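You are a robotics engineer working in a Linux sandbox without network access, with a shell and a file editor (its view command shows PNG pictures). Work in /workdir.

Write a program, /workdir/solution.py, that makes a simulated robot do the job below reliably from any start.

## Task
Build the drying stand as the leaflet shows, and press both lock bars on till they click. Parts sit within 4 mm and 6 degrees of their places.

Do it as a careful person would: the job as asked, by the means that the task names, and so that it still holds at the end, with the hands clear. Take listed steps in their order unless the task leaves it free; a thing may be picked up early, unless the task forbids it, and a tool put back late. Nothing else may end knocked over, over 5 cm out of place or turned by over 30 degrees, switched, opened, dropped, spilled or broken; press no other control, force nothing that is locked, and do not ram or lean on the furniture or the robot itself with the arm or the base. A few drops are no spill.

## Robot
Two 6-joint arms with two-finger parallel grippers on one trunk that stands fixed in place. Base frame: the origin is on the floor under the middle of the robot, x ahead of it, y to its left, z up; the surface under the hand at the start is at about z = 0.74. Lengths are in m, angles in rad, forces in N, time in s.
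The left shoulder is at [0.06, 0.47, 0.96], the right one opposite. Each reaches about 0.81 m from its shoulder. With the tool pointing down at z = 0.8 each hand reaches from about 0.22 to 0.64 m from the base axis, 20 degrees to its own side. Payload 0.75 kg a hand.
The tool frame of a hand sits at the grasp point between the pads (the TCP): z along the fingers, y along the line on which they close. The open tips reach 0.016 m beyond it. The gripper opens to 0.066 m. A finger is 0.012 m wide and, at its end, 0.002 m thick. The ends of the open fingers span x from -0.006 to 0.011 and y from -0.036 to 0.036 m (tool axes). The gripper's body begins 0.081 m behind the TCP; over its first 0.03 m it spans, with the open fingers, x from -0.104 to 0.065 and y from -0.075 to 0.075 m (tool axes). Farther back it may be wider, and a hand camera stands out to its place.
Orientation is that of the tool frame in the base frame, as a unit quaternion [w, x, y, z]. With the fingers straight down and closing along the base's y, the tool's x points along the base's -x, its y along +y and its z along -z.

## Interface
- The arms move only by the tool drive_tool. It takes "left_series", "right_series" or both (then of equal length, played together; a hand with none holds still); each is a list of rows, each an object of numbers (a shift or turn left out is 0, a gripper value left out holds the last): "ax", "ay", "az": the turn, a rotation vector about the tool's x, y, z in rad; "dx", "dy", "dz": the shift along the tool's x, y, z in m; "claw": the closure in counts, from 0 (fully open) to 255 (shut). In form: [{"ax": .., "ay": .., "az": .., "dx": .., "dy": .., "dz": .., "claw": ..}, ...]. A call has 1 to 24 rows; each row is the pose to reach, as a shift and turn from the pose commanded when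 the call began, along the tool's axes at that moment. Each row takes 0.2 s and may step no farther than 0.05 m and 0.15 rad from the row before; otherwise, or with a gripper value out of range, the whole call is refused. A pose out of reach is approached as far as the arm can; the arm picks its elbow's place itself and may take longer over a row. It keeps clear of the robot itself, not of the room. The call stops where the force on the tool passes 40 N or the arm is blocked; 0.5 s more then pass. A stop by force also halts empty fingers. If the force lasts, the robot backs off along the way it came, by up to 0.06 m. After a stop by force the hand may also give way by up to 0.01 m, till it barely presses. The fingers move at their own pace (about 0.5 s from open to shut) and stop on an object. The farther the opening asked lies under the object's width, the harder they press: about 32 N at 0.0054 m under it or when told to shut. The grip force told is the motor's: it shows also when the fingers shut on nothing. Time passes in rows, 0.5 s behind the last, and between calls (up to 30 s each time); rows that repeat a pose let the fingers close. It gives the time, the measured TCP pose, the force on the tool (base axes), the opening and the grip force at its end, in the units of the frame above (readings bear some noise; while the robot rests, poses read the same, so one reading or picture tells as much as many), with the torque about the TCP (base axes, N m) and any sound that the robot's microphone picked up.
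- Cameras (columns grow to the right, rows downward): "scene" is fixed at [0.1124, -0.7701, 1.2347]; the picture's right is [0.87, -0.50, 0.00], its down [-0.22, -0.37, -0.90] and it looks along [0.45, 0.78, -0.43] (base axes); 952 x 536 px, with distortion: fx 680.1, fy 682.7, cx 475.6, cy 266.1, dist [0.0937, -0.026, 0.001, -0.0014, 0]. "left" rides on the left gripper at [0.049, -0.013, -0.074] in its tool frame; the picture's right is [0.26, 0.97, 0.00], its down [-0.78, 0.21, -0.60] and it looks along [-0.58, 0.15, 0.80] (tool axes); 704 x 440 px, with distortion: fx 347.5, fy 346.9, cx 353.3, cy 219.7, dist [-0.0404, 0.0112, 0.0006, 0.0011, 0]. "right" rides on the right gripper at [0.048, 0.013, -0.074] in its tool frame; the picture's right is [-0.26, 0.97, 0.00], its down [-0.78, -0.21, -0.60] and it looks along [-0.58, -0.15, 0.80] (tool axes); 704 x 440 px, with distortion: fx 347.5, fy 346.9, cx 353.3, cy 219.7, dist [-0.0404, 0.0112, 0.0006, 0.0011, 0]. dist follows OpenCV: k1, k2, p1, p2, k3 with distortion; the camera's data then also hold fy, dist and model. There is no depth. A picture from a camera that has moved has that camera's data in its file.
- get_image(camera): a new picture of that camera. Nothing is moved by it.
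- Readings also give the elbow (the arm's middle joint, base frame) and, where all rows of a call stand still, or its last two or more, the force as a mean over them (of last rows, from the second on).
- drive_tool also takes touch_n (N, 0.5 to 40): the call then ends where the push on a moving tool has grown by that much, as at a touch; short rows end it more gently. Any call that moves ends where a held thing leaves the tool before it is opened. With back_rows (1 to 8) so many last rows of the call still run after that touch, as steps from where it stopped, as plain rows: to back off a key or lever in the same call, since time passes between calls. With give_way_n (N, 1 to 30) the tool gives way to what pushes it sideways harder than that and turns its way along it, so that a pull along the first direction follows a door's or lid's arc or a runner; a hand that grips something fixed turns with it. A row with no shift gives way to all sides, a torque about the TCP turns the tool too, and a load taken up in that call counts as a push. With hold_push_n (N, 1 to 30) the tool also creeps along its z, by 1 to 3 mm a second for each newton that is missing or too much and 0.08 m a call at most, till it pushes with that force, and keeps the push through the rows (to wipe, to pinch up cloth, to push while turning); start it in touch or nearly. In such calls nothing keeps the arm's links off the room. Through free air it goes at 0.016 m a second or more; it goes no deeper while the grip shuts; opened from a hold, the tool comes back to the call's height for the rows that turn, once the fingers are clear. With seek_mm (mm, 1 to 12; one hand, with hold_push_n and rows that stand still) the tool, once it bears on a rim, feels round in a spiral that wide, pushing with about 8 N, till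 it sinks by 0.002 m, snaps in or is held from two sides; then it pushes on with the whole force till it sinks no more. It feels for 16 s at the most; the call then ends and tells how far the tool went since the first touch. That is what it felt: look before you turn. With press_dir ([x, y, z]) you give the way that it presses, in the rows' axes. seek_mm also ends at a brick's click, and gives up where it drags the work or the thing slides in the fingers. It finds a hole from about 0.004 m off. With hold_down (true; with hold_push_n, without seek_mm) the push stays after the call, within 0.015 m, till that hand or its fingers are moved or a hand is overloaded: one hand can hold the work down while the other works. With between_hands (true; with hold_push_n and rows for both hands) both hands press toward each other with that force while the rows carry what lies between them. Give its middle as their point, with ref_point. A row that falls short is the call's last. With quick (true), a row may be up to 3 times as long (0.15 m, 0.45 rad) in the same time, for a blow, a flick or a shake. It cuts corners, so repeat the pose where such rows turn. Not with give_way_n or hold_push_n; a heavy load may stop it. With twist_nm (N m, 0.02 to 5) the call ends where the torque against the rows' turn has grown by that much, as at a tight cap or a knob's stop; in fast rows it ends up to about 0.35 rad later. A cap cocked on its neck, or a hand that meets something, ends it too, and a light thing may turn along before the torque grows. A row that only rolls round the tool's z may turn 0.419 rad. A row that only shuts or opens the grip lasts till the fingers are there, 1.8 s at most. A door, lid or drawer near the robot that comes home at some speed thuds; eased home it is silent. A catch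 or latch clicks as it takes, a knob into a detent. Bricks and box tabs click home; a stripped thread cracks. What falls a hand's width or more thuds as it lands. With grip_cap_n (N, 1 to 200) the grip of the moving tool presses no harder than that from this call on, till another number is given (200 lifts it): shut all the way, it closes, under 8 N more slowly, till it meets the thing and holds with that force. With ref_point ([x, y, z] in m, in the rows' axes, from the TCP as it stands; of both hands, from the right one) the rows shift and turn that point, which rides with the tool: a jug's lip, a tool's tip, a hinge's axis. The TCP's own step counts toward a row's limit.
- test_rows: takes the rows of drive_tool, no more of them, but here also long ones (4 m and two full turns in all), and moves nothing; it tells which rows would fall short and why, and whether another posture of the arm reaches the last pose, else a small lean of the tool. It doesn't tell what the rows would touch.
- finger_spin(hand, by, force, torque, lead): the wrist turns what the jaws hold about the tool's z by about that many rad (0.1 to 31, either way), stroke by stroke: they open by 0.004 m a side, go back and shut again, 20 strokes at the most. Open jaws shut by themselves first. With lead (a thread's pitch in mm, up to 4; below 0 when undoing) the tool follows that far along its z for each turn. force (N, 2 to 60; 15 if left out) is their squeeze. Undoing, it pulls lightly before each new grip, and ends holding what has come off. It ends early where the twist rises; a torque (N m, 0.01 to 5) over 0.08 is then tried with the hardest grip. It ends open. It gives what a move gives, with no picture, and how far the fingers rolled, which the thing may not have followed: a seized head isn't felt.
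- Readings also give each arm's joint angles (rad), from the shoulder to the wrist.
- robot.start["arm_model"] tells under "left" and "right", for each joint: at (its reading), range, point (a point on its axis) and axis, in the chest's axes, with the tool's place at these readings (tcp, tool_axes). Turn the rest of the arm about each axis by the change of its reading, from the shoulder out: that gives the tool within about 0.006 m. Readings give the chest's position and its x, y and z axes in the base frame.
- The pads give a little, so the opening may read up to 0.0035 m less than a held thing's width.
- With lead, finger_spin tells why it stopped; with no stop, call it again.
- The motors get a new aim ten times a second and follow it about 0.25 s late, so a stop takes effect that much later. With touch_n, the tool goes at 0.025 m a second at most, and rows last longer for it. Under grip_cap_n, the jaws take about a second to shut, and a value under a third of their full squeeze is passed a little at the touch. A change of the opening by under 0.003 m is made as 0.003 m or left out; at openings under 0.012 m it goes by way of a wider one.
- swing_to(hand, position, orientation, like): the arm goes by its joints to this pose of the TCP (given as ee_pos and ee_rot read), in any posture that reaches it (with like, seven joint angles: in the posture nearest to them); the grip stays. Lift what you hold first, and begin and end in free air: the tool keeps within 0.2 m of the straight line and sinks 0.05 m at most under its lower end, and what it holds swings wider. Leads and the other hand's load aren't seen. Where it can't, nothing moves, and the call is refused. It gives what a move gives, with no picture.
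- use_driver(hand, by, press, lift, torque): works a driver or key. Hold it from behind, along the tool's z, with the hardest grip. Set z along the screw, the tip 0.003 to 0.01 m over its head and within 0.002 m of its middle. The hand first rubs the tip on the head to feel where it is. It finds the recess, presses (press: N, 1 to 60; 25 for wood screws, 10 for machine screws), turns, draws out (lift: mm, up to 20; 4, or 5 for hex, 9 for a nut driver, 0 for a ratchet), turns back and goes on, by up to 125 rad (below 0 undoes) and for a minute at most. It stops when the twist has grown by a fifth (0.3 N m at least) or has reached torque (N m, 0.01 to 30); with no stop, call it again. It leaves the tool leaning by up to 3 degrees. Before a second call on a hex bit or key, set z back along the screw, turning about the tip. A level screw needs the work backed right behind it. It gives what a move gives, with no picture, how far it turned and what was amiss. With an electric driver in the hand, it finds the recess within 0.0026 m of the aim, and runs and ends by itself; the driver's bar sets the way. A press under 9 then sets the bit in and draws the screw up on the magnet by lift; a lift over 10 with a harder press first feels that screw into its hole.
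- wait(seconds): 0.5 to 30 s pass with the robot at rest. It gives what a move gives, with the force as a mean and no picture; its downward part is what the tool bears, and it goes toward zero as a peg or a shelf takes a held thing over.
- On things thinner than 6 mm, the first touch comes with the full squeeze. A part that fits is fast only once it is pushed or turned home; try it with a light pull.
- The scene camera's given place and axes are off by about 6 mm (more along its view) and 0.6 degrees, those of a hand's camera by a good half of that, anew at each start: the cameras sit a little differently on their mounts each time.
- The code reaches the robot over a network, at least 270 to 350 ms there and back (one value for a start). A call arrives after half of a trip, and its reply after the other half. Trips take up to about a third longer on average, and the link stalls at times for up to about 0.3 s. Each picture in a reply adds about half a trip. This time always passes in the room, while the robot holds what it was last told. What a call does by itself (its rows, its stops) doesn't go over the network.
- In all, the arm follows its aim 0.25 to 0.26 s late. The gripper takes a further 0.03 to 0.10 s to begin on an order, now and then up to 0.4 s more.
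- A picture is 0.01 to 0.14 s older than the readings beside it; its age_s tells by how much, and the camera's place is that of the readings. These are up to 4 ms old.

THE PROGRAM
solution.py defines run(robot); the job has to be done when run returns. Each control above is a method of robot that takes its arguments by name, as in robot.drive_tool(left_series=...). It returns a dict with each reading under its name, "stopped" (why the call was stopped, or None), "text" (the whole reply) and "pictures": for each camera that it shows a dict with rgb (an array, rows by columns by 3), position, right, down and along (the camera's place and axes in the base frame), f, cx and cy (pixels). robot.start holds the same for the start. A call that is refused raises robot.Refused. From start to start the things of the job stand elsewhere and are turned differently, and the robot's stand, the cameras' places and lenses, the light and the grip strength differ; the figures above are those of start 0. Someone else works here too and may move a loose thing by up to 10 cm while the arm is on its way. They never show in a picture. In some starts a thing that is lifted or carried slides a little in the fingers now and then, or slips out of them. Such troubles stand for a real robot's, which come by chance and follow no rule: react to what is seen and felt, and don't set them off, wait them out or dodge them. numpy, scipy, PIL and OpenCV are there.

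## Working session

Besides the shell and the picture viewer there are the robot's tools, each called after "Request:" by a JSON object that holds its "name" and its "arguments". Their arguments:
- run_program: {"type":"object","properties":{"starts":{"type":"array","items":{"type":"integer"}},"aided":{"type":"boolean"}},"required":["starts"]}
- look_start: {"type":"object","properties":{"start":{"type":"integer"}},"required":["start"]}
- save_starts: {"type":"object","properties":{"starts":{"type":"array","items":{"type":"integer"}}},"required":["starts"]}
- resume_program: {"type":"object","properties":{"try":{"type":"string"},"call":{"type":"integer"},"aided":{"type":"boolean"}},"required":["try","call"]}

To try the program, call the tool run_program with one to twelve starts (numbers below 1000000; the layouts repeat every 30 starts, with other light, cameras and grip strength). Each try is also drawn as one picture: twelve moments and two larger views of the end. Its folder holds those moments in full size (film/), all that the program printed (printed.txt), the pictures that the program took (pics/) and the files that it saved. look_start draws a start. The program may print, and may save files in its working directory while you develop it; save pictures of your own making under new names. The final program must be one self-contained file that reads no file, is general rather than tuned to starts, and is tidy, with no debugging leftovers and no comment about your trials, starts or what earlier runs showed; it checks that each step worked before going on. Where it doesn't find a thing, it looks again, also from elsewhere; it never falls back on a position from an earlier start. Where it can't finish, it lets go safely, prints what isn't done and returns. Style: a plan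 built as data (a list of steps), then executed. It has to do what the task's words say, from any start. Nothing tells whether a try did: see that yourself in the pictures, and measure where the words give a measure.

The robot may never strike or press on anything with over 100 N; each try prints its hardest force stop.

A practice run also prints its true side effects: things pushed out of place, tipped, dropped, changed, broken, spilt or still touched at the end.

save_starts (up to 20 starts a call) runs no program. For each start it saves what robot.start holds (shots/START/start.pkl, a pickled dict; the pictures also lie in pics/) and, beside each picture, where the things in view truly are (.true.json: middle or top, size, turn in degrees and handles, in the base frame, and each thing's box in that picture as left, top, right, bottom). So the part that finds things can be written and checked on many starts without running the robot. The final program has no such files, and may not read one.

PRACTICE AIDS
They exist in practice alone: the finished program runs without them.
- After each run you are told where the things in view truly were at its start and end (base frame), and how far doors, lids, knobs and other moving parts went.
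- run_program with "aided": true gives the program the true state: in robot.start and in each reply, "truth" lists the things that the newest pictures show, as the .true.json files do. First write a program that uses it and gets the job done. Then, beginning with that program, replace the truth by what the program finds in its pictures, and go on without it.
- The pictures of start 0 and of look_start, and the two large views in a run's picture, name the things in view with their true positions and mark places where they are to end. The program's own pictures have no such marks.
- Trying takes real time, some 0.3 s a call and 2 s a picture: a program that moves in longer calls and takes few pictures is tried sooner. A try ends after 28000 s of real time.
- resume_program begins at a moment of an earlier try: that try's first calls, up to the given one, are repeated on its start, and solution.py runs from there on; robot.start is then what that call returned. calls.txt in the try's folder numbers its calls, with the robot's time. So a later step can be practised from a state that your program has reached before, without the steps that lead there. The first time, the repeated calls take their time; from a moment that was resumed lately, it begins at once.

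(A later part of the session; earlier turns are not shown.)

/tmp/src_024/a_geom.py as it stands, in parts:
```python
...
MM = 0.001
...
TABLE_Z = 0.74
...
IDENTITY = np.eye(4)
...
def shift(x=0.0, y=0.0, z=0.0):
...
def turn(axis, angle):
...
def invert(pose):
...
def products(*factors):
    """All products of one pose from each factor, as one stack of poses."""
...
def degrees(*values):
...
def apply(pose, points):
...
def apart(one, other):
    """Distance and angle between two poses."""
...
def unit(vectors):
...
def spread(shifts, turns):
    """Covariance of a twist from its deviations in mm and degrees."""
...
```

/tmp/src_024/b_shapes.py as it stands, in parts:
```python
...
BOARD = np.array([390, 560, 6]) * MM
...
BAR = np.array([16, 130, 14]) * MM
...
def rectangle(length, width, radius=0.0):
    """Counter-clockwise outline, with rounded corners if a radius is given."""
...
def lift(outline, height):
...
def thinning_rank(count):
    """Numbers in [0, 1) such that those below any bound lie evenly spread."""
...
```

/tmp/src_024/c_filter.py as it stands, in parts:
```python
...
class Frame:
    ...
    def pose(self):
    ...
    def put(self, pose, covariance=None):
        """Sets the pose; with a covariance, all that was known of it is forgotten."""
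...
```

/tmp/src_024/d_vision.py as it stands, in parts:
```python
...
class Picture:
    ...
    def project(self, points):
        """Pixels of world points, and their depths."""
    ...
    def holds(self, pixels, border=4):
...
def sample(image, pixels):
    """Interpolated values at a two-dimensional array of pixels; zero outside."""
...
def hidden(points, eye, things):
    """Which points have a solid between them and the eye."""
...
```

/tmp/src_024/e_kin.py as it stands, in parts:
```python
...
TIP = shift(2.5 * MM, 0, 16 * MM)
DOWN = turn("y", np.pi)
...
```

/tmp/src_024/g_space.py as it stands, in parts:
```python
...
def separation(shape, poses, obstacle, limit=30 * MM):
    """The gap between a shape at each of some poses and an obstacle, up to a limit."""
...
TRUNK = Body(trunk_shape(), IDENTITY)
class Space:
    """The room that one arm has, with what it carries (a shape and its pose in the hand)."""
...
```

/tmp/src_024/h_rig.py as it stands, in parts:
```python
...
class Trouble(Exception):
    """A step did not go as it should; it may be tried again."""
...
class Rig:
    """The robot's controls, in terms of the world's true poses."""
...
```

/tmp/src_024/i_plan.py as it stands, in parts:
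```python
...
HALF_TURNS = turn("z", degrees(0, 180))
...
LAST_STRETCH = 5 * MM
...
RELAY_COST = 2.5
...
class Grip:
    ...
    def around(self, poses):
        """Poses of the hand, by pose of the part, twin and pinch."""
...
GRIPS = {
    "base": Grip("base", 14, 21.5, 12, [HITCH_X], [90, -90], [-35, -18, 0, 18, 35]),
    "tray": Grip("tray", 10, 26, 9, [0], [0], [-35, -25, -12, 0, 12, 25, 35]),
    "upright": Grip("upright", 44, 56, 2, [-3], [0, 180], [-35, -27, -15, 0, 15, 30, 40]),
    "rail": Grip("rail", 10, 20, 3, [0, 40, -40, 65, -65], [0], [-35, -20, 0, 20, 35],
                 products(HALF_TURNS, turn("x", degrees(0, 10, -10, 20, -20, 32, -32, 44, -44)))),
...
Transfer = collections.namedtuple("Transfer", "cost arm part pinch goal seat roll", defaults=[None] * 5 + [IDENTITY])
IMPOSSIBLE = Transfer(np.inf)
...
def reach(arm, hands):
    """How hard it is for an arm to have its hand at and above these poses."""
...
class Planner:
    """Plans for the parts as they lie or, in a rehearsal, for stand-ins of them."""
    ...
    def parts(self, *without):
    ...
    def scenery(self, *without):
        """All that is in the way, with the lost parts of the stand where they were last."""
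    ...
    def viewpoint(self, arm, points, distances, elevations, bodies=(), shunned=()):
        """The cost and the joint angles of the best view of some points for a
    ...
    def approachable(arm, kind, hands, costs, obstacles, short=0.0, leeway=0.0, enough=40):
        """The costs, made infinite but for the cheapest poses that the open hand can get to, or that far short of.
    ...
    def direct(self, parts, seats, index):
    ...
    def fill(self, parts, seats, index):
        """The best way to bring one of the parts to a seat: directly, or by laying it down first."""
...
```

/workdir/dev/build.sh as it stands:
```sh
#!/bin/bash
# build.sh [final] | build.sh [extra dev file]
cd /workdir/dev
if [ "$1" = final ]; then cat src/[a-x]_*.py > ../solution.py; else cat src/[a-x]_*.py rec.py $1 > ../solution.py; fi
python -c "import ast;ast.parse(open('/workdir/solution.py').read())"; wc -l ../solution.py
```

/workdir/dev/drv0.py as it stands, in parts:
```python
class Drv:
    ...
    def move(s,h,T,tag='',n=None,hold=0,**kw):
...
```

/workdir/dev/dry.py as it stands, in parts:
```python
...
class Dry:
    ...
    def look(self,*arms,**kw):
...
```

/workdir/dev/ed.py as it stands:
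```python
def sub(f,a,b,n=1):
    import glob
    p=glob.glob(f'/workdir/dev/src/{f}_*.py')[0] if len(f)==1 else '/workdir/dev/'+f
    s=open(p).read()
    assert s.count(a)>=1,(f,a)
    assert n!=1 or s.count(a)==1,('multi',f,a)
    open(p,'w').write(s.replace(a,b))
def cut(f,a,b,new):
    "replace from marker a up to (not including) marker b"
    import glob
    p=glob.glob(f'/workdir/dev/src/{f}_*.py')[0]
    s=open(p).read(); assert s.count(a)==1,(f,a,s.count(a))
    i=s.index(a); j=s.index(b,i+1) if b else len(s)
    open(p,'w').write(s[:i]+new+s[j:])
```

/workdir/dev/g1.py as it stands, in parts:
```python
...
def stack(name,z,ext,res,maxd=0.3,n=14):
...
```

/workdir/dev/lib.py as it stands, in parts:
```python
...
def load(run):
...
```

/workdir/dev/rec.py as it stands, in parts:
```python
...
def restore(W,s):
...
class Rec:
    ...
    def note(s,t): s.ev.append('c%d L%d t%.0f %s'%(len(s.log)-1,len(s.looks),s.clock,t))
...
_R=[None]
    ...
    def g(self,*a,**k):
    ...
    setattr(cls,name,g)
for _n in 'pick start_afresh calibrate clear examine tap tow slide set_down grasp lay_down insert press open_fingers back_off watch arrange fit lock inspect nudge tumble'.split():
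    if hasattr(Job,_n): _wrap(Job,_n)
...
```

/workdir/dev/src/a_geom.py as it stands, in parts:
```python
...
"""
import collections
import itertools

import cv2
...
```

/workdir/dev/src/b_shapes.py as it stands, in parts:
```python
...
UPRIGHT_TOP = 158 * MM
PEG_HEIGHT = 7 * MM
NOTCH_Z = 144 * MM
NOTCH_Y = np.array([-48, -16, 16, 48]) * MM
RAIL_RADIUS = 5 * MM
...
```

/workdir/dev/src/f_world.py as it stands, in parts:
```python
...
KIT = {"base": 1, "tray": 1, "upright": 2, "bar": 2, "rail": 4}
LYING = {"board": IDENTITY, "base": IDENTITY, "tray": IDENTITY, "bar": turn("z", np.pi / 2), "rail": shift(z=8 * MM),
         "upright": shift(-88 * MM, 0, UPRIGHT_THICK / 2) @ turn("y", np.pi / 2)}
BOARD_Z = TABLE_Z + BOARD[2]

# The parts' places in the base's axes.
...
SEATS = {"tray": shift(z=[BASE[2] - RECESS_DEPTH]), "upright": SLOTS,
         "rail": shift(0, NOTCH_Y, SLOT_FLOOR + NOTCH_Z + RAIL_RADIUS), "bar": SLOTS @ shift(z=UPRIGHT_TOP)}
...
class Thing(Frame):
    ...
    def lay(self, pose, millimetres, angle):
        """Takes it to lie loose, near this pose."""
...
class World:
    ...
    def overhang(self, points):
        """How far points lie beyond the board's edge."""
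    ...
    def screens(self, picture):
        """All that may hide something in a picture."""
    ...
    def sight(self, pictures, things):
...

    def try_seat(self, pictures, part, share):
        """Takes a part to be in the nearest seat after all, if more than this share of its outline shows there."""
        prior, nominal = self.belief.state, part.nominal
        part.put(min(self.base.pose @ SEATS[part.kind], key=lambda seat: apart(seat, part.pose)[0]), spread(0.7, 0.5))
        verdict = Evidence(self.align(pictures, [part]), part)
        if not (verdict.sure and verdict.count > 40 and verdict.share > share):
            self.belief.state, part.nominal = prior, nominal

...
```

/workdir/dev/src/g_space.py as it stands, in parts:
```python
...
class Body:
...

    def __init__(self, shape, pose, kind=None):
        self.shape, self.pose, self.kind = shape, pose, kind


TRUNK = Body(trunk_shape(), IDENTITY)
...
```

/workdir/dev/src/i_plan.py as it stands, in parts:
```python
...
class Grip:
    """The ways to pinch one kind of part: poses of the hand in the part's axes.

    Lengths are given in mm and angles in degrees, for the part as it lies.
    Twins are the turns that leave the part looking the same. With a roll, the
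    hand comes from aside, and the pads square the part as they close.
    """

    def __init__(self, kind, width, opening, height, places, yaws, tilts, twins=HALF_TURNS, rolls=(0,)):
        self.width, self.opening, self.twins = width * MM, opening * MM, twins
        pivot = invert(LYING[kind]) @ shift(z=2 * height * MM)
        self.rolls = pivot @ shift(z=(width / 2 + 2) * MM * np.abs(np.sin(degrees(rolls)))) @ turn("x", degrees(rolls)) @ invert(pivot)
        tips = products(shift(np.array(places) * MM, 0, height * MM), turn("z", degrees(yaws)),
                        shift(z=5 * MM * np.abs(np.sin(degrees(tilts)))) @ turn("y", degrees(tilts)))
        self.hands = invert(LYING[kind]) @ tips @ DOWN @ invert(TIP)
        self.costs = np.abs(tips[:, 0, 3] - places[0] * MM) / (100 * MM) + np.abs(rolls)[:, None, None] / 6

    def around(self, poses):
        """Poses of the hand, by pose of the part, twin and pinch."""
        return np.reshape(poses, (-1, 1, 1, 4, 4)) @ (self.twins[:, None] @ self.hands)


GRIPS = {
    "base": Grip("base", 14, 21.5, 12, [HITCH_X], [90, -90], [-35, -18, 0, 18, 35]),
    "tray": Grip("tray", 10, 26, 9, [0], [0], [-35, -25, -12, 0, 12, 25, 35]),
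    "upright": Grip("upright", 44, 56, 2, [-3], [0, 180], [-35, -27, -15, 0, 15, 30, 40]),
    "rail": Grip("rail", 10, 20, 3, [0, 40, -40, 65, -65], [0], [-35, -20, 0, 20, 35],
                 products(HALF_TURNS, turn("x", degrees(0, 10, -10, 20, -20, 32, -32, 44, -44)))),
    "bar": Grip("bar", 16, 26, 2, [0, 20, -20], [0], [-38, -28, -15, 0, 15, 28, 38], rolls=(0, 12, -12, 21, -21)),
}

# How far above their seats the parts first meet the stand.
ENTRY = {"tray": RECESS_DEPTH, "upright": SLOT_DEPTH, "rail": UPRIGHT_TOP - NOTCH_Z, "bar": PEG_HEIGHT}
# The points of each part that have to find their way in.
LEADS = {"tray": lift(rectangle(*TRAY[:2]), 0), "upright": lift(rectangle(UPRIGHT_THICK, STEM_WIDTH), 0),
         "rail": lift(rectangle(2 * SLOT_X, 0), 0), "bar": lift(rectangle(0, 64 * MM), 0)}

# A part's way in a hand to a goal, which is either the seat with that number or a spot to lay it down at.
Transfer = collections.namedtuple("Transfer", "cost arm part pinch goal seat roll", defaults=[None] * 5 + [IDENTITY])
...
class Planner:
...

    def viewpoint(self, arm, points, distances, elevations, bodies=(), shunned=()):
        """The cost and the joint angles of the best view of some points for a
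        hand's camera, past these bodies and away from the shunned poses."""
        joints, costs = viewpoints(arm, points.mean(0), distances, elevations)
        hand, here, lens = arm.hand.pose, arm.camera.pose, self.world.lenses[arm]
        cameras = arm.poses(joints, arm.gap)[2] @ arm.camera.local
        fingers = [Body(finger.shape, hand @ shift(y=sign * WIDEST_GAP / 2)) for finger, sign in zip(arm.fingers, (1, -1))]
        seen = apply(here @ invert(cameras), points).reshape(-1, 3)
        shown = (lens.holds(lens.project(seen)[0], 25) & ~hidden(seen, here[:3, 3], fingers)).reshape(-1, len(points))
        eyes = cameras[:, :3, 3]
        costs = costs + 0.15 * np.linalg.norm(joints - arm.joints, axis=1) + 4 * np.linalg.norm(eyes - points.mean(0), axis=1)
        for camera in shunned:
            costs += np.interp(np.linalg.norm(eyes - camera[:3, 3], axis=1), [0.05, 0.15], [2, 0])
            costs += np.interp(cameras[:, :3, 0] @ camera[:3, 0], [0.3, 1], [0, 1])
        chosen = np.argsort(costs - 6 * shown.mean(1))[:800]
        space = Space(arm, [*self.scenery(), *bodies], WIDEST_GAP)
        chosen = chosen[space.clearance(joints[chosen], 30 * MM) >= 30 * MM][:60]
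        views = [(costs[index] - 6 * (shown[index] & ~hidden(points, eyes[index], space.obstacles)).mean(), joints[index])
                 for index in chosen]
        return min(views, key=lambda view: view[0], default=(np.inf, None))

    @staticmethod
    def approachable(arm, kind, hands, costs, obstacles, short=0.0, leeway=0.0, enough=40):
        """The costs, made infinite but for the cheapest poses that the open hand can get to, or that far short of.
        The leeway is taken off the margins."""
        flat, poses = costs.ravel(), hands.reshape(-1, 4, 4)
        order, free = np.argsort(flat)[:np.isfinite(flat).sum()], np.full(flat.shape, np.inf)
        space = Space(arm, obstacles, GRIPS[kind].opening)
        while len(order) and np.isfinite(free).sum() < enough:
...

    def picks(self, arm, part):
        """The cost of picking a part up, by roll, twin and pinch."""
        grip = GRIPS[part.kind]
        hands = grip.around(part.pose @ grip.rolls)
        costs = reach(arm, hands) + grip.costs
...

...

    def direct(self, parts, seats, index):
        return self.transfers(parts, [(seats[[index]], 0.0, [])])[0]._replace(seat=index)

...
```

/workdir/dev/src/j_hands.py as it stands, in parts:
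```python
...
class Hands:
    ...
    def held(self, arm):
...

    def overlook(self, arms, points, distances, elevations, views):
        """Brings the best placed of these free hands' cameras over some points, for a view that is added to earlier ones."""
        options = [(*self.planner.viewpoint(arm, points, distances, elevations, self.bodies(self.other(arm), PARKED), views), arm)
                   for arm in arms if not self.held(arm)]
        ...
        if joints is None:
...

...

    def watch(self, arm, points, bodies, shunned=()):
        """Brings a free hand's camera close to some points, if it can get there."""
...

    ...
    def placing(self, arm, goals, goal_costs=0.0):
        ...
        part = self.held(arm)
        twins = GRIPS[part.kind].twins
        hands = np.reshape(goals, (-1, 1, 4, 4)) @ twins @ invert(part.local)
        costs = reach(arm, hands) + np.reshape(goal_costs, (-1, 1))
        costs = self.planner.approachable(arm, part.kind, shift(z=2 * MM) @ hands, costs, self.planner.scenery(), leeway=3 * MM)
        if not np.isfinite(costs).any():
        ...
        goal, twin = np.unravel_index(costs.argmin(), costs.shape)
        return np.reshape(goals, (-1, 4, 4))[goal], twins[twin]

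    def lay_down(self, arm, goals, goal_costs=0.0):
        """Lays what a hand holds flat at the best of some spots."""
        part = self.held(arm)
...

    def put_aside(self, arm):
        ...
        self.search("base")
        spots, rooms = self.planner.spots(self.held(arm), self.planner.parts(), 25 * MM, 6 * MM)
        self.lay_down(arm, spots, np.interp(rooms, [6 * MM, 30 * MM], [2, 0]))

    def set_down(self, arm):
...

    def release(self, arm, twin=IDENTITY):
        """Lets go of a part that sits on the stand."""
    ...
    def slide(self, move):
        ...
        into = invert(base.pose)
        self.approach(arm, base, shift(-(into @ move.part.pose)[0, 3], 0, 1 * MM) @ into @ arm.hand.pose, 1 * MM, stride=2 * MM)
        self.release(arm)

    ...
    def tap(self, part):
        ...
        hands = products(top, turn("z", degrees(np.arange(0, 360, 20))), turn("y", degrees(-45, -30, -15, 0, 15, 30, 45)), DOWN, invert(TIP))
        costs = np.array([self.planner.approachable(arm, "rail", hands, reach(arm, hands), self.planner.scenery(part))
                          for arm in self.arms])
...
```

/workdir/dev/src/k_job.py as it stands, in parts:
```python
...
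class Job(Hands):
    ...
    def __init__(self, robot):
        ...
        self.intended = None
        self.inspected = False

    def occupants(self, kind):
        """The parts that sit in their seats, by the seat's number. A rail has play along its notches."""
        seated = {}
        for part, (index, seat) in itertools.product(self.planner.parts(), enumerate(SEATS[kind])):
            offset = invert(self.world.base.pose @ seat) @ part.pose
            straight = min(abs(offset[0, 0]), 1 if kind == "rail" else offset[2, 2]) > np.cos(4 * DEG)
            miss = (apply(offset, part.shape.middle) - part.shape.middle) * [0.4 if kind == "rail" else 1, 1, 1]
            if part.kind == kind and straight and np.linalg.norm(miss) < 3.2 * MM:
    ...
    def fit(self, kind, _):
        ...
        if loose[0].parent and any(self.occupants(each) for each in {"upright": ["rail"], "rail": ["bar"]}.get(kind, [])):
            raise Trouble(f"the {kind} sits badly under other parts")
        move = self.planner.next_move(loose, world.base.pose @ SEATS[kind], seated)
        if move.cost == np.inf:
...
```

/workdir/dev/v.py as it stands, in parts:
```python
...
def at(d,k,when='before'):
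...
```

View /workdir/dev/m0.png

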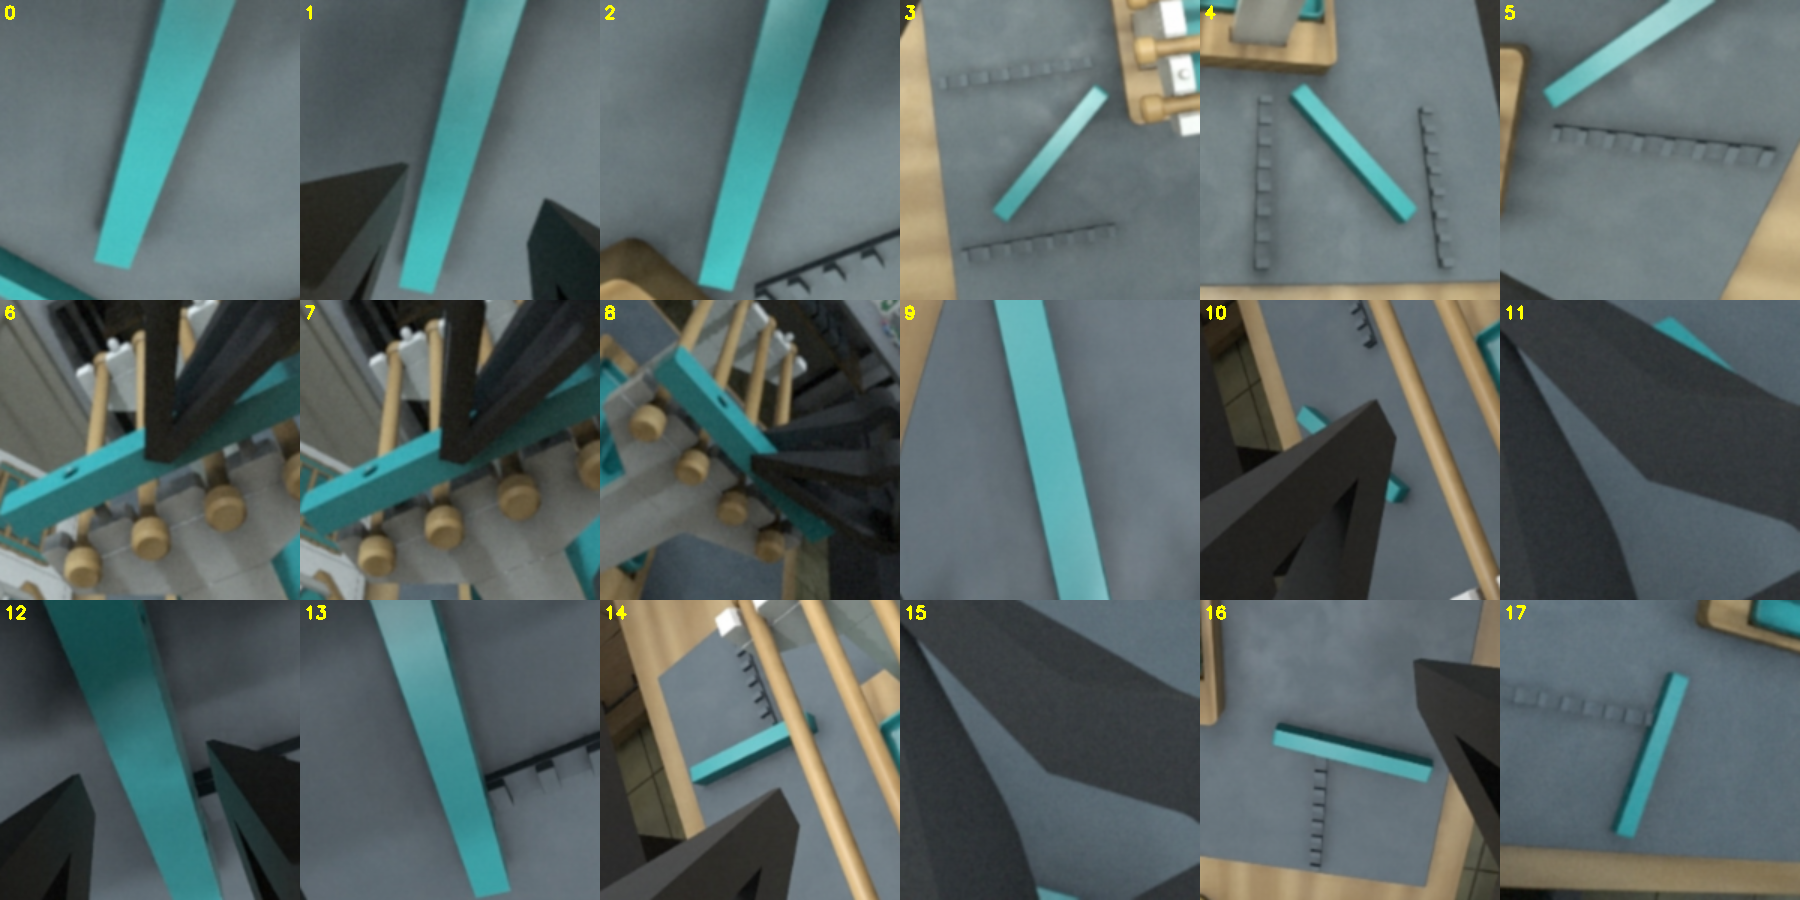

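```bash
cd /workdir/dev && cp -r src /tmp/src_025 && cat > /tmp/e1.py <<'E'
from ed import *
sub('b','''PEG_HEIGHT = 7 * MM
''','''PEG_HEIGHT = 7 * MM
PEG_Y = 32 * MM
''')
sub('f','''BOARD_Z = TABLE_Z + BOARD[2]
''','''BAR_ON_END = shift(z=BAR[1] / 2) @ turn("x", np.pi / 2)
BAR_ROLLS = shift(z=BAR[2] / 2) @ turn("y", degrees(0, 90, 180, 270)) @ shift(z=-BAR[2] / 2)
BOARD_Z = TABLE_Z + BOARD[2]
''')
sub('f','''    def try_seat(self''','''    def hole_contrast(self, picture, pose):
        """How clearly the holes show in the underside of a bar at this pose; zero where they are out of sight."""
        eye = picture.camera.pose[:3, 3]
        across, lengthwise = np.mgrid[-2:3, -9:10] * MM
        contrasts = []
        for hole in (PEG_Y, -PEG_Y):
            points = apply(pose, np.stack(np.broadcast_arrays(across, hole + lengthwise, 0.0), -1))
            pixels, covers = picture.project(points)[0], [self.cradles, *self.screens(picture)]
            if picture.holds(pixels).all() and not hidden(points[2] - 3 * MM * pose[:3, 2], eye, covers).any():
                light = sample(picture.rgb, pixels)[..., 1]
                plain = np.linspace(light[:, :3].mean(1), light[:, -3:].mean(1), light.shape[1]).T
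                contrasts.append(np.abs(cv2.blur((light - plain) / (plain + 20), (3, 2)))[:, 6:-6].max())
        return min(contrasts, default=0.0) * (unit(pose[:3, 3] - eye) @ pose[:3, 2] > 0.3)

    def try_seat(self''')
sub('i','lift(rectangle(0, 64 * MM), 0)','lift(rectangle(0, 2 * PEG_Y), 0)')
E
python - < /tmp/e1.py; ./build.sh; head -12 lib.py; cat > /tmp/hc.py <<'E'
from v import *
for run,k0,k1 in [('025_start2',101,125),('025_start7',68,135),('025_start9',60,96),('025_start14',70,103),('025_start27',100,132)]:
    d=load(run); out=[]
    for k in range(k0,k1):
        W,P,tp=at(d,k,'after')
        for i,b in enumerate(W.parts):
            if b.kind=='bar' and b.found:
                for p in P:
                    c=[W.hole_contrast(p,q) for q in b.pose@BAR_ROLLS]
                    out+=[(round(float(x),2),k,i,j) for j,x in enumerate(c) if x>0]
    out.sort(reverse=True); print(run,len(out),' '.join('%.2f/L%d/%d/f%d'%o for o in out[:45] if o[0]>0.06),'median',np.median([o[0] for o in out]))
E
python - < /tmp/hc.py
```

```text
2617 ../solution.py
import glob, os, sys, pickle, json, time
os.environ.setdefault('OPENBLAS_NUM_THREADS','1')
for _f in sorted(glob.glob(os.path.dirname(os.path.abspath(__file__))+'/src/[a-x]_*.py')): exec(compile(open(_f).read(),_f,'exec'))
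from mont import mont
np.set_printoptions(suppress=True,linewidth=200,precision=4)
def camT(p):
    u,s,vt=np.linalg.svd(np.array([p['right'],p['down'],p['along']]).T); T=shift(*p['position']); T[:3,:3]=u@vt; return T
KIND={'bamboo stand base':'base','drip tray':'tray','stand upright':'upright','bamboo rail':'rail','lock bar':'bar','stand parts board':'board'}
def true_poses(th):
    out={}
    for t in th:
        k=KIND.get(t['name'])
025_start2 61 0.21/L124/5/f2 0.21/L123/5/f2 0.21/L120/5/f2 0.20/L121/5/f2 0.19/L122/5/f2 0.19/L119/5/f2 0.19/L118/5/f2 0.18/L103/5/f2 0.17/L117/5/f2 0.14/L115/5/f2 0.12/L116/5/f2 0.07/L115/5/f2 0.07/L114/5/f2 median 0.03
025_start7 231 0.73/L124/4/f2 0.73/L123/4/f2 0.72/L92/4/f3 0.72/L91/4/f3 0.72/L90/4/f3 0.71/L83/4/f3 0.70/L93/4/f3 0.70/L80/4/f3 0.69/L122/4/f2 0.69/L115/4/f2 0.69/L114/4/f2 0.69/L111/4/f2 0.69/L96/4/f3 0.68/L134/4/f2 0.68/L133/4/f2 0.68/L132/4/f2 0.68/L130/4/f2 0.68/L129/4/f2 0.68/L125/4/f2 0.68/L121/4/f2 0.68/L120/4/f2 0.68/L119/4/f2 0.68/L117/4/f2 0.68/L116/4/f2 0.68/L113/4/f2 0.68/L112/4/f2 0.68/L110/4/f2 0.68/L109/4/f2 0.68/L108/4/f2 0.68/L107/4/f2 0.68/L106/4/f2 0.68/L105/4/f2 0.68/L104/4/f2 0.68/L95/4/f3 0.68/L94/4/f3 0.68/L87/4/f3 0.68/L86/4/f3 0.68/L85/4/f3 0.68/L84/4/f3 0.68/L81/4/f3 0.67/L131/4/f2 0.67/L128/4/f2 0.67/L127/4/f2 0.67/L118/4/f2 0.67/L103/4/f2 median 0.02
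025_start9 73 0.67/L71/5/f2 0.67/L67/5/f2 0.66/L70/5/f2 0.65/L73/5/f2 0.65/L68/5/f2 0.65/L66/5/f2 0.62/L74/5/f2 0.52/L72/5/f2 0.08/L87/5/f2 0.07/L79/5/f2 median 0.02
025_start14 77 0.22/L72/5/f1 0.14/L93/4/f2 0.14/L92/4/f2 0.14/L91/4/f2 0.11/L90/5/f2 median 0.02
025_start27 70 0.08/L104/4/f2 0.07/L118/5/f2 median 0.01
```

```bash
cd /workdir/dev && cat > /tmp/e2.py <<'E'
from ed import *
cut('f','    def hole_contrast(','    def try_seat(','''    def shows_holes(self, picture, pose):
        """Whether a picture shows the holes in the underside of a bar at this pose."""
        eye, covers, contrasts = picture.camera.pose[:3, 3], [self.cradles, *self.screens(picture)], []
        across, lengthwise = np.mgrid[-2:3, -9:10] * MM
        for hole in (PEG_Y, -PEG_Y):
            points = apply(pose, np.stack(np.broadcast_arrays(across, hole + lengthwise, 0.0), -1))
            pixels = picture.project(points)[0]
            if picture.holds(pixels).all() and not hidden(points[2] - 3 * MM * pose[:3, 2], eye, covers).any():
                light = sample(picture.rgb, pixels)[..., 1]
                plain = np.linspace(light[:, :3].mean(1), light[:, -3:].mean(1), light.shape[1]).T
                contrasts.append(cv2.blur((plain - light) / (plain + 20), (3, 2))[:, 6:-6].max())
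        return min(contrasts, default=0.0) > 0.28 and unit(pose[:3, 3] - eye) @ pose[:3, 2] > 0.3

''')
sub('g','''    def __init__(self, shape, pose, kind=None):
        self.shape, self.pose, self.kind = shape, pose, kind
''','''    def __init__(self, shape, pose, kind=None):
        self.shape, self.pose, self.kind = shape, pose, kind
        self.dropped = False
''')
sub('i','''    hand comes from aside, and the pads square the part as they close.
    """

    def __init__(self, kind, width, opening, height, places, yaws, tilts, twins=HALF_TURNS, rolls=(0,)):
        self.width, self.opening, self.twins = width * MM, opening * MM, twins
        pivot = invert(LYING[kind]) @ shift(z=2 * height * MM)
        self.rolls = pivot @ shift(z=(width / 2 + 2) * MM * np.abs(np.sin(degrees(rolls)))) @ turn("x", degrees(rolls)) @ invert(pivot)
        tips = products(shift(np.array(places) * MM, 0, height * MM), turn("z", degrees(yaws)),
                        shift(z=5 * MM * np.abs(np.sin(degrees(tilts)))) @ turn("y", degrees(tilts)))
        self.hands = invert(LYING[kind]) @ tips @ DOWN @ invert(TIP)
        self.costs = np.abs(tips[:, 0, 3] - places[0] * MM) / (100 * MM) + np.abs(rolls)[:, None, None] / 6
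''','''    hand comes from aside, and the pads square the part as they close.
    """

    def __init__(self, kind, width, opening, height, places, yaws, tilts, twins=HALF_TURNS, rolls=(0,)):
        self.width, self.opening, self.height = width * MM, opening * MM, height * MM
        self.kind, self.yaws, self.twins, self.roll_costs = kind, yaws, twins, np.abs(rolls)[:, None, None] / 6
        pivot = invert(LYING[kind]) @ shift(z=2 * self.height)
        self.rolls = pivot @ shift(z=(width / 2 + 2) * MM * np.abs(np.sin(degrees(rolls)))) @ turn("x", degrees(rolls)) @ invert(pivot)
        self.hands, self.costs = self.pinches(places, tilts, IDENTITY)

    def pinches(self, places, tilts, sides):
        tips = products(shift(np.array(places) * MM, 0, self.height), turn("z", degrees(self.yaws)),
                        shift(z=5 * MM * np.abs(np.sin(degrees(tilts)))) @ turn("y", degrees(tilts)))
        hands = products(sides, invert(LYING[self.kind]) @ tips @ DOWN @ invert(TIP))
        return hands, np.resize(np.abs(tips[:, 0, 3] - places[0] * MM), len(hands)) / (100 * MM) + self.roll_costs

    def varied(self, places, tilts, sides=IDENTITY):
        """The same grip at other places and tilts, and from other sides of the part."""
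        grip = copy.copy(self)
        grip.hands, grip.costs = self.pinches(places, tilts, sides)
        return grip
''')
sub('a','import collections\n','import collections\nimport copy\n')
sub('i','''rolls=(0, 12, -12, 21, -21)),
}
''','''rolls=(0, 12, -12, 21, -21)),
}
# Pinches that are good enough to bring a fallen part to a better spot.
RESCUE_GRIPS = {
    "tray": GRIPS["tray"].varied([0], range(-48, 49, 12)),
    "upright": GRIPS["upright"].varied([-3, -30, -60], range(-60, 61, 15)),
    "rail": GRIPS["rail"].varied([0, 35, -35, 65, -65, 90, -90], range(-68, 69, 17)),
    "bar": GRIPS["bar"].varied([0, 20, -20, 40, -40, 56, -56], range(-60, 61, 15), BAR_ROLLS),
}
''')
sub('i','''    def viewpoint(self, arm, points, distances, elevations, bodies=(), shunned=()):
        """The cost and the joint angles of the best view of some points for a
        hand's camera, past these bodies and away from the shunned poses."""''','''    def viewpoint(self, arm, points, distances, elevations, bodies=(), shunned=(), side=np.zeros(3)):
        """The cost and the joint angles of the best view of some points for a hand's
        camera, past these bodies, away from the shunned poses and toward a side."""''')
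sub('i','''        for camera in shunned:
''','''        costs -= 6 * unit(eyes - points.mean(0)) @ side
        for camera in shunned:
''')
sub('i','def approachable(arm, kind, hands,','def approachable(arm, grip, hands,')
sub('i','Space(arm, obstacles, GRIPS[kind].opening)','Space(arm, obstacles, grip.opening)')
cut('i','    def picks(self','    def direct(self','''    def picks(self, arm, grip, part):
        """The cost of picking a part up, by roll, twin and pinch."""
        hands = grip.around(part.pose @ grip.rolls)
        costs = reach(arm, hands) + grip.costs
        for miss in self.world.misses:
            costs += np.interp(np.abs(apply(hands - miss, [(0, 0, 0), (0.02, 0, -0.05)])).max((-1, -2)), [10 * MM, 40 * MM], [1, 0])
        return self.approachable(arm, grip, hands, costs, self.scenery(part), LAST_STRETCH, enough=40 + len(grip.hands))

    def places(self, arm, grip, goals, obstacles, extra=0.0):
        """The cost of putting a part down, by goal, twin and pinch."""
        hands = grip.around(goals)
        return self.approachable(arm, grip, hands, reach(arm, hands) + extra, obstacles)

    def transfers(self, parts, targets, grips=GRIPS):
        """For each target (goals, their costs and further obstacles) the best
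        way to bring one of the parts to one of its goals."""
        grip, best = grips[parts[0].kind], [IMPOSSIBLE] * len(targets)
        for arm in self.arms:
            picks = np.array([self.picks(arm, grip, part) for part in parts])
            for index, (goals, goal_costs, obstacles) in enumerate(targets):
                totals = self.places(arm, grip, goals, self.scenery(*parts) + obstacles,
                                     picks.min((0, 1, 2)) + np.reshape(goal_costs, (-1, 1, 1)))
                if totals.min(initial=np.inf) < best[index].cost:
                    goal, _, pinch = np.unravel_index(totals.argmin(), totals.shape)
                    part, roll, twin = np.unravel_index(picks[..., pinch].argmin(), picks.shape[:3])
                    best[index] = Transfer(totals.min(), arm, parts[part], grip.hands[pinch], goals[goal],
                                           roll=grip.rolls[roll] @ grip.twins[twin])
        return best

    def spots(self, part, room, most=None):
        """Poses at which a part could rest on the board with some room around it, and what speaks against each.
        A fallen bar may also stand on its end, where it can be pinched from all its sides."""
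        xs, ys = (np.arange(-size / 2, size / 2, 25 * MM) for size in BOARD[:2])
        rests = [LYING[part.kind], *([BAR_ON_END] if part.kind == "bar" and part.dropped else [])]
        turns = 360 if part.kind == "upright" or len(rests) > 1 else 180
        poses = products(shift(xs), shift(y=ys), turn("z", degrees(np.arange(0, turns, 15))), rests)
        poses = poses[(np.abs(apply(poses, part.shape.vertices)[..., :2]) < BOARD[:2] / 2).all((1, 2))]
        poses, rooms = self.world.board.pose @ poses, np.full(len(poses), np.inf)
        for other in [self.world.cradles, *self.parts(part)]:
            rooms = np.minimum(rooms, separation(part.shape, poses, other))
            poses, rooms = poses[rooms > room], rooms[rooms > room]
        chosen = self.world.rng.permutation(len(poses))[:most]
        return poses[chosen], (np.interp(rooms, np.array([6, 12, 30]) * MM, [2, 0.6, 0]) + 15 * (poses[:, 2, 3] - BOARD_Z))[chosen]

    def relay(self, part, goal):
        """The best way to put a part down where a new pinch can bring it to a goal."""
        grip, obstacles = GRIPS[part.kind], self.scenery(part)
        spots, costs = self.spots(part, 12 * MM, 100 if part.kind == "rail" else None)
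        hands, onward = grip.around(spots), np.full(len(spots), np.inf)
        for arm in self.arms:
            totals = reach(arm, hands) + self.places(arm, grip, goal, obstacles)[0].min(0)
            totals[totals > totals.min((1, 2), keepdims=True)] = np.inf
            totals = self.approachable(arm, grip, hands, totals, obstacles, enough=len(spots) if part.dropped else 600)
            onward = np.minimum(onward, totals.min((1, 2)))
        chosen = np.flatnonzero(onward < np.inf)[:800 if part.dropped else None]
        target = spots[chosen], (costs + onward)[chosen] + RELAY_COST / 2, []
        return self.transfers([part], [target], RESCUE_GRIPS if part.dropped else GRIPS)[0]

''')
sub('j','''    def overlook(self, arms, points, distances, elevations, views):''','''    def overlook(self, arms, points, distances, elevations, views, side=np.zeros(3)):''')
sub('j','PARKED), views), arm)','PARKED), views, side), arm)')
sub('j','''    def watch(self''','''    def find_underside(self, bar):
        """Looks at a fallen bar from both sides, to learn which way its holes face."""
        for side in (1, -1):
            points = apply(bar.pose, [(side * 11 * MM, y, BAR[2] / 2) for y in np.linspace(-0.45, 0.45, 9) * BAR[1]])
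            arm = self.overlook(self.arms, points, [0.18, 0.24, 0.3], [30, 42, 54], [], side * bar.pose[:3, 0])
            picture = self.look(arm, focus=bar)[0][0]
            for pose in bar.pose @ BAR_ROLLS if bar.found else []:
                if self.world.shows_holes(picture, pose):
                    bar.put(pose, spread(1.5, 1))
                    return

    def watch(self''')
sub('j','''        twins = GRIPS[part.kind].twins
        hands = np.reshape(goals, (-1, 1, 4, 4)) @ twins @ invert(part.local)''','''        grip = GRIPS[part.kind]
        hands = np.reshape(goals, (-1, 1, 4, 4)) @ grip.twins @ invert(part.local)''')
sub('j','approachable(arm, part.kind, shift','approachable(arm, grip, shift')
sub('j','[goal], twins[twin]','[goal], grip.twins[twin]')
sub('j','''        """Lays what a hand holds flat at the best of some spots."""''','''        """Puts what a hand holds down at the best of some spots."""''')
sub('j','''        spots, rooms = self.planner.spots(self.held(arm), self.planner.parts(), 25 * MM, 6 * MM)
        self.lay_down(arm, spots, np.interp(rooms, [6 * MM, 30 * MM], [2, 0]))
''','''        self.lay_down(arm, *self.planner.spots(self.held(arm), 6 * MM))
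''')
sub('j','''stride=2 * MM)
        self.release(arm)''','''stride=2 * MM)
        self.release(arm, move.roll)''')
sub('j','def release(self, arm, twin=IDENTITY)','def release(self, arm, twin)')
sub('j','approachable(arm, "rail", hands','approachable(arm, GRIPS["rail"], hands')
sub('k','''            miss = (apply(offset, part.shape.middle) - part.shape.middle) *''','''            miss = (apply(offset, part.shape.middle / 2) - part.shape.middle / 2) *''')
sub('k','''            raise Trouble(f"the {kind} sits badly under other parts")
''','''            self.inspected = False
            raise Trouble(f"the {kind} sits badly under other parts")
        if kind == "bar" and loose[0].dropped:
            loose = loose[:1]
            self.find_underside(loose[0])
''')
E
python - < /tmp/e2.py; ./build.sh; cat dry.py | head -70; cat dryall.sh
```

```text
2653 ../solution.py
"kinematic dry run with true poses and no pictures"
from lib import *
import lib
exec(open('/workdir/dev/rec.py').read(),vars(lib))
if os.environ.get('X'): exec(open(os.environ['X']).read(),vars(lib))
class Dry:
    class Refused(Exception): pass
    def __init__(s,n):
        s.start=pickle.load(open(f'/workdir/shots/{n%100}/start.pkl','rb')); s.r={k:v for k,v in s.start.items() if k!='pictures'}; s.cmd={}; s.r['text']=''; s.r['stopped']=None
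    def go(s,h,T):
        ch=Chain(1 if h=='right' else -1); q,_=ch.solve(T)
        q=q+SOFTNESS*ch.load(q); s.r[h+'_joint angles']=np.insert(q,2,0); s.r[h+'_ee_pos']=ch.tool(q)[:3,3]; s.cmd[h]=T
    def swing_to(s,hand,position,orientation,like):
        T=shift(*position); T[:3,:3]=Rotation.from_quat(np.roll(orientation,-1)).as_matrix(); s.go(hand,T); return dict(s.r)
    def drive_tool(s,**k):
        s.r['text']=''
        for h in ('left','right'):
            rows=k.get(h+'_series')
            if rows:
                s.r['clock']+=0.2*len(rows)+0.9; r=rows[-1]; s.go(h,s.cmd[h]@from_twist([r[x] for x in 'dx dy dz ax ay az'.split()]))
                if 'claw' in r: s.r[h+'_finger_gap']=0.066*(1-r['claw']/255) if r['claw']<255 else s.width; s.r[h+'_finger_force']=33*(r['claw']==255)
        return dict(s.r)
def main(n):
    D=Dry(n); R=lib._R[0]=lib.Rec(D)
    def look(self,*arms,**kw):
        for a in arms: self.world.lenses.setdefault(a,Picture(D.start['pictures'][a.name],a.camera))
        if n>=100 and not R.looks:
            g=np.random.default_rng(n); B=self.world.belief
            for a in self.arms:
                i=np.r_[a.root.block,a.linkage.block]; B.mean[i]=g.multivariate_normal(np.zeros(12),B.cov[np.ix_(i,i)]*0.6)
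                a.set_joints(a.joints)
        R.looks.append(0); return [None],[]
    Hands.look=look
    World.triangulate=lambda *a:None
    World.detect=lambda W,p,*a:true_world(n%100,W) if not W.board.found else None
    Job.press=lambda self,arm:setattr(self.rig,'clicked',not self.held(arm))
    def grasp(self,m): D.width=GRIPS[m.part.kind].width; return GR(self,m)
    Job.grasp=grasp
    t0=time.time(); lib._run(R); open(f'/tmp/dry{n}.txt','w').write('\n'.join(R.ev))
    pickle.dump(lib.snap(R.job.world),open(f'/tmp/dry{n}.pkl','wb'))
    import resource; print(n,'cpu %.0f MB %d robot %.0f'%(time.time()-t0,resource.getrusage(0).ru_maxrss/1024,R.clock),xyy(R.job.world.base.pose),' '.join('%s:%s%s'%(e.split()[4][0],e.split()[5][:3],e.split()[7]) if ' grasp ' in e else '>' for e in R.ev if ' grasp ' in e or ' lay_down ' in e),flush=True)
_fo=Rig.follow
def _f(self,arm,path,*a,**k):
    p=next((p for p in self.world.parts if p.holder is arm),None)
    if p and p.kind!='base' and len(path)>8 and np.abs(path[0]-path[-1]).max()>0.3:
        P=arm.poses(np.array(path),arm.gap)[2]@p.local; m=apply(P,p.shape.middle[None])[:,0]
        tilt=np.degrees(np.arcsin(np.abs(P[:,2,0])) if p.kind=='rail' else np.arccos(np.clip(P[:,2,2],-1,1)))
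        CAR.append('%s n%d z%.0f o%.0f t%.0f'%(p.kind[:3],len(path),(m[:,2].max()-BOARD_Z)*1e3,self.world.overhang(m).max()*1e3,tilt.max()))
    return _fo(self,arm,path,*a,**k)
CAR=[]; Rig.follow=_f
GR=Job.grasp; _af=Rig.aim_for; Rig.aim_for=staticmethod(lambda arm,j,lean=0.,push=None:_af(arm,j,lean))
if __name__=='__main__':
    for n in map(int,sys.argv[1:]): main(n); open(f'/tmp/car{n}.txt','w').write('; '.join(CAR)+'\n')
#!/bin/bash
cd /workdir/dev; echo "$@" | tr ' ' '\n' | xargs -P2 -I{} sh -c 'python dry.py {} > /tmp/dryout{}.txt 2>&1'
for n in "$@"; do grep -v '^Not\|^The' /tmp/dryout$n.txt | cut -c1-190 | uniq | tail -4; done
```

```bash
cd /workdir/dev && cat > /tmp/e3.py <<'E'
from ed import *
sub('i','''        poses = poses[(np.abs(apply(poses, part.shape.vertices)[..., :2]) < BOARD[:2] / 2).all((1, 2))]
''','''        corners = np.abs(apply(poses, part.shape.vertices))
        poses = poses[(corners[..., :2] + 0.12 * corners[..., 2:] < BOARD[:2] / 2).all((1, 2))]
''')
sub('i','self.world.rng.permutation(len(poses))[:most]','np.argsort(thinning_rank(len(poses)))[:most]')
E
python - < /tmp/e3.py; ./build.sh; cat > fall.py <<'E'
"fall.py kind count runs...: can the planner recover parts that lie near the stand?"
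from v import *
kind,count=sys.argv[1],int(sys.argv[2])
for run in sys.argv[3:]:
    d=load(run.replace('_','_start')); g=np.random.default_rng(int(run.split('_')[1]))
    for n in range(count):
        W=restore(World(),d['end']); PL=Planner(W); B=W.base.pose
        part=[p for p in W.parts if p.kind==kind][g.integers(KIT[kind])]
        if kind=='rail':
            for p in W.parts:
                if p.kind=='bar': p.found=False; p.parent=None
        seats=B@SEATS[kind]; idx=int(np.argmin([apart(s,part.pose)[0] for s in seats])); part.dropped=True
        while True:
            r=g.integers(4) if kind=='bar' else 0
            yaw=g.choice([0,np.pi/2])+g.normal(0,0.4); P=B@shift(g.uniform(-.22,.22),g.uniform(-.17,.17))@turn('z',yaw)@LYING[kind]@(BAR_ROLLS[r] if r else IDENTITY)
            if W.overhang(P[:3,3])>0: P=shift(z=-.006)@P
            part.lay(P,0,0)
            if min(separation(part.shape,P[None],o)[0] for o in [TRUNK,*PL.parts(part)])>0 and separation(part.shape,shift(z=.01)@P[None],W.surroundings)[0]>0: break
        out=[]; t0=time.process_time()
        for k in range(5):
            m=PL.fill([part],seats,idx)
            if m.cost==np.inf: out.append('FAIL'); break
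            out.append('%s%.1f%s'%(m.arm.name[0],m.cost,'' if m.seat is not None else '^' if m.goal[2,3]>BOARD_Z+.04 else '>'))
            if m.seat is not None: break
            part.lay(m.goal,0,0)
        L=invert(B)@P
        print(run,'at',P[:2,3].round(2),'base',(L[:2,3]*1e3).round(),'yaw %.0f roll %d gap %.0f'%(np.degrees(yaw),r,1e3*separation(part.shape,P[None],W.base)[0]),*out,'%.0fs'%(time.process_time()-t0),flush=True)
E
ls ../runs | grep 023_ | tr '\n' ' '; nproc; (timeout 550 python fall.py bar 6 023_174 023_175 023_176 > /tmp/f1.txt 2>&1 & timeout 550 python fall.py bar 6 023_177 023_178 023_180 > /tmp/f2.txt 2>&1; wait); cat /tmp/f1.txt /tmp/f2.txt
```

```text
2654 ../solution.py
023_start149 023_start167 023_start171 023_start174 023_start175 023_start176 023_start177 023_start178 023_start179 023_start180 023_start181 023_start182 2
023_174 at [0.61 0.03] base [ -37. -125.] yaw -18 roll 3 gap 30 r7.6^ r0.9 4s
023_174 at [0.36 0.24] base [168. 121.] yaw 62 roll 3 gap 13 l5.3^ l0.8 5s
023_174 at [ 0.47 -0.13] base [-194.   10.] yaw 87 roll 2 gap 30 r3.6^ l0.8 6s
023_174 at [ 0.61 -0.06] base [-126. -126.] yaw 16 roll 1 gap 25 FAIL 4s
023_174 at [ 0.33 -0.14] base [-209.  155.] yaw 107 roll 3 gap 30 r4.1^ l0.6 6s
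023_174 at [ 0.34 -0.01] base [-72. 145.] yaw -1 roll 0 gap 30 r0.8 0s
023_175 at [0.46 0.14] base [117. 140.] yaw -31 roll 1 gap 30 l4.5^ l0.7 6s
023_175 at [ 0.49 -0.12] base [ 139. -125.] yaw -19 roll 3 gap 30 r6.0^ r0.8 9s
023_175 at [ 0.32 -0.14] base [ -28. -147.] yaw 21 roll 1 gap 30 r4.3^ r0.8 7s
023_175 at [0.39 0.11] base [ 44. 110.] yaw 13 roll 3 gap 14 l7.1^ l0.6 8s
023_175 at [0.36 0.14] base [ 11. 132.] yaw 0 roll 0 gap 30 l0.2 0s
023_175 at [ 0.33 -0.16] base [ -22. -160.] yaw 102 roll 0 gap 24 r0.5 0s
023_176 at [0.52 0.01] base [156. 111.] yaw 78 roll 3 gap 18 l7.7^ r1.4 8s
023_176 at [ 0.57 -0.03] base [209.  74.] yaw -24 roll 3 gap 30 l8.6^ r3.2^ r0.6 17s
023_176 at [ 0.4  -0.27] base [  53. -170.] yaw 33 roll 1 gap 30 r4.1^ r0.6 9s
023_176 at [0.42 0.05] base [ 59. 143.] yaw 115 roll 3 gap 16 l4.3^ l0.7 9s
023_176 at [ 0.21 -0.  ] base [-151.   85.] yaw 90 roll 3 gap 18 FAIL 8s
023_176 at [0.28 0.02] base [-77. 115.] yaw -29 roll 3 gap 4 l8.3^ l1.1 9s
023_177 at [ 0.38 -0.08] base [ 14. 103.] yaw -26 roll 1 gap 8 r4.2^ r0.6 7s
023_177 at [0.59 0.08] base [ 178. -112.] yaw 11 roll 3 gap 30 l5.7^ l1.1 6s
023_177 at [ 0.54 -0.27] base [-173.  -57.] yaw 109 roll 2 gap 30 r6.5^ l1.2 6s
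023_177 at [ 0.61 -0.11] base [ -10. -131.] yaw 29 roll 2 gap 24 FAIL 6s
023_177 at [ 0.42 -0.31] base [-216.   56.] yaw -20 roll 2 gap 27 r4.1^ l1.4 7s
023_177 at [0.61 0.02] base [ 115. -129.] yaw 20 roll 0 gap 30 l4.8> l0.7 7s
023_178 at [0.56 0.07] base [115. -69.] yaw 1 roll 3 gap 3 l5.4^ l0.7 4s
023_178 at [0.58 0.14] base [190. -85.] yaw -40 roll 3 gap 11 l10.7^ r0.9 8s
023_178 at [ 0.34 -0.04] base [ -6. 142.] yaw 9 roll 1 gap 30 l3.9^ l0.7 5s
023_178 at [0.39 0.04] base [ 82. 100.] yaw 8 roll 3 gap 12 l4.1^ r0.6 7s
023_178 at [0.52 0.16] base [208. -20.] yaw 122 roll 1 gap 30 l8.1^ r0.9 7s
023_178 at [ 0.56 -0.23] base [-186.  -84.] yaw 19 roll 2 gap 6 r5.0^ l0.7 5s
023_180 at [0.49 0.14] base [203. 122.] yaw 101 roll 2 gap 30 l3.8^ r0.6 6s
023_180 at [ 0.39 -0.24] base [-190.  110.] yaw 92 roll 0 gap 30 r2.9> l1.6 4s
023_180 at [ 0.54 -0.31] base [-217.  -50.] yaw 48 roll 3 gap 30 r3.8^ r0.6 6s
023_180 at [ 0.6  -0.27] base [-155.  -99.] yaw 14 roll 3 gap 18 r5.6^ l2.1 4s
023_180 at [ 0.67 -0.26] base [-129. -163.] yaw -22 roll 1 gap 30 r3.9^ r0.6 6s
023_180 at [ 0.58 -0.31] base [-203.  -95.] yaw 77 roll 2 gap 30 r7.3^ l2.1 4s
```

```bash
cd /workdir/dev && cat > inj.py <<'E'
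_fo=Rig.follow
_inj={}
_P={'tray':0.1,'upright':0.1,'rail':0.25,'bar':1.0}
def _fi(self,arm,path,*a,**k):
    p=next((p for p in self.world.parts if p.holder is arm),None)
    g=_inj.setdefault('g',np.random.default_rng(abs(int(round(_R[0].start['left_ee_pos'][0]*1e4+_R[0].start['right_ee_pos'][1]*1e7)))))
    if p and p.kind!='base' and p not in _inj and len(path)>8 and np.abs(path[0]-path[-1]).max()>0.3 and g.random()<_P[p.kind]:
        _inj[p]=1; n=max(4,int(len(path)*g.uniform(0.3,1.05)))
        _fo(self,arm,path[:n]); _R[0].note('INJECT %s %s'%(p.kind,(invert(self.world.base.pose)@p.pose)[:3,3].round(3))); print('inject',p.kind)
        self.grip(arm,GRIPS[p.kind].width+(0.02 if p.kind=='upright' else 0.004)); self.grip(arm,0.0); return None
    return _fo(self,arm,path,*a,**k)
Rig.follow=_fi
E
sed -i 's/inspect nudge tumble/inspect find_underside/' rec.py; cat >> rec.py <<'E'
_sh=World.shows_holes
def _s(W,p,pose):
    r=_sh(W,p,pose)
    if r: _R[0].note('  HOLES facing %s'%(-pose[:3,2]).round(1))
    return r
World.shows_holes=_s
E
sed -i 's/    World.triangulate=lambda \*a:None/    World.triangulate=World.shows_holes=lambda *a:None/' dry.py
./dryall.sh 2 4 6 13; X=inj.py python dry.py 2 | uniq | tail -5 | cut -c1-200; ./build.sh inj.py
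```

```text
2 cpu 36 MB 302 robot 598 (0.483 -0.040 -90) r:tra0.6 r:upr0.6 r:upr2.5 > l:upr0.6 l:rai1.5 l:rai1.0 l:rai0.8 l:rai0.6 l:bar1.1 r:bar0.5
4 cpu 39 MB 302 robot 581 (0.533 0.060 -90) l:tra1.5 r:upr0.9 r:upr3.0 > l:upr0.9 l:rai1.1 l:rai0.7 l:rai0.5 l:rai0.3 r:bar1.4 l:bar0.5
6 cpu 60 MB 283 robot 582 (0.349 -0.029 177) r:tra2.5 r:bas8.5 r:upr0.6 r:upr2.0 > r:upr0.6 l:rai0.5 l:rai0.4 l:rai0.2 l:rai0.2 r:bar2.3 r:bar1.0
13 cpu 92 MB 305 robot 689 (0.451 0.075 9) l:tra2.2 l:bas14.6 l:bas9.5 r:upr1.2 l:upr1.0 r:upr3.6 > r:upr1.1 l:rai0.4 l:rai0.2 l:rai0.1 l:rai0.1 l:bar1.1 r:bar0.7
inject rail
inject bar
The stand is built, and both lock bars have clicked.
2 cpu 32 MB 302 robot 611 (0.483 -0.040 -90) r:tra0.6 r:upr0.6 r:upr2.5 > l:upr0.6 l:rai1.5 l:rai1.0 l:rai0.8 l:rai0.6 l:bar1.1 r:bar0.5
2672 ../solution.py
```

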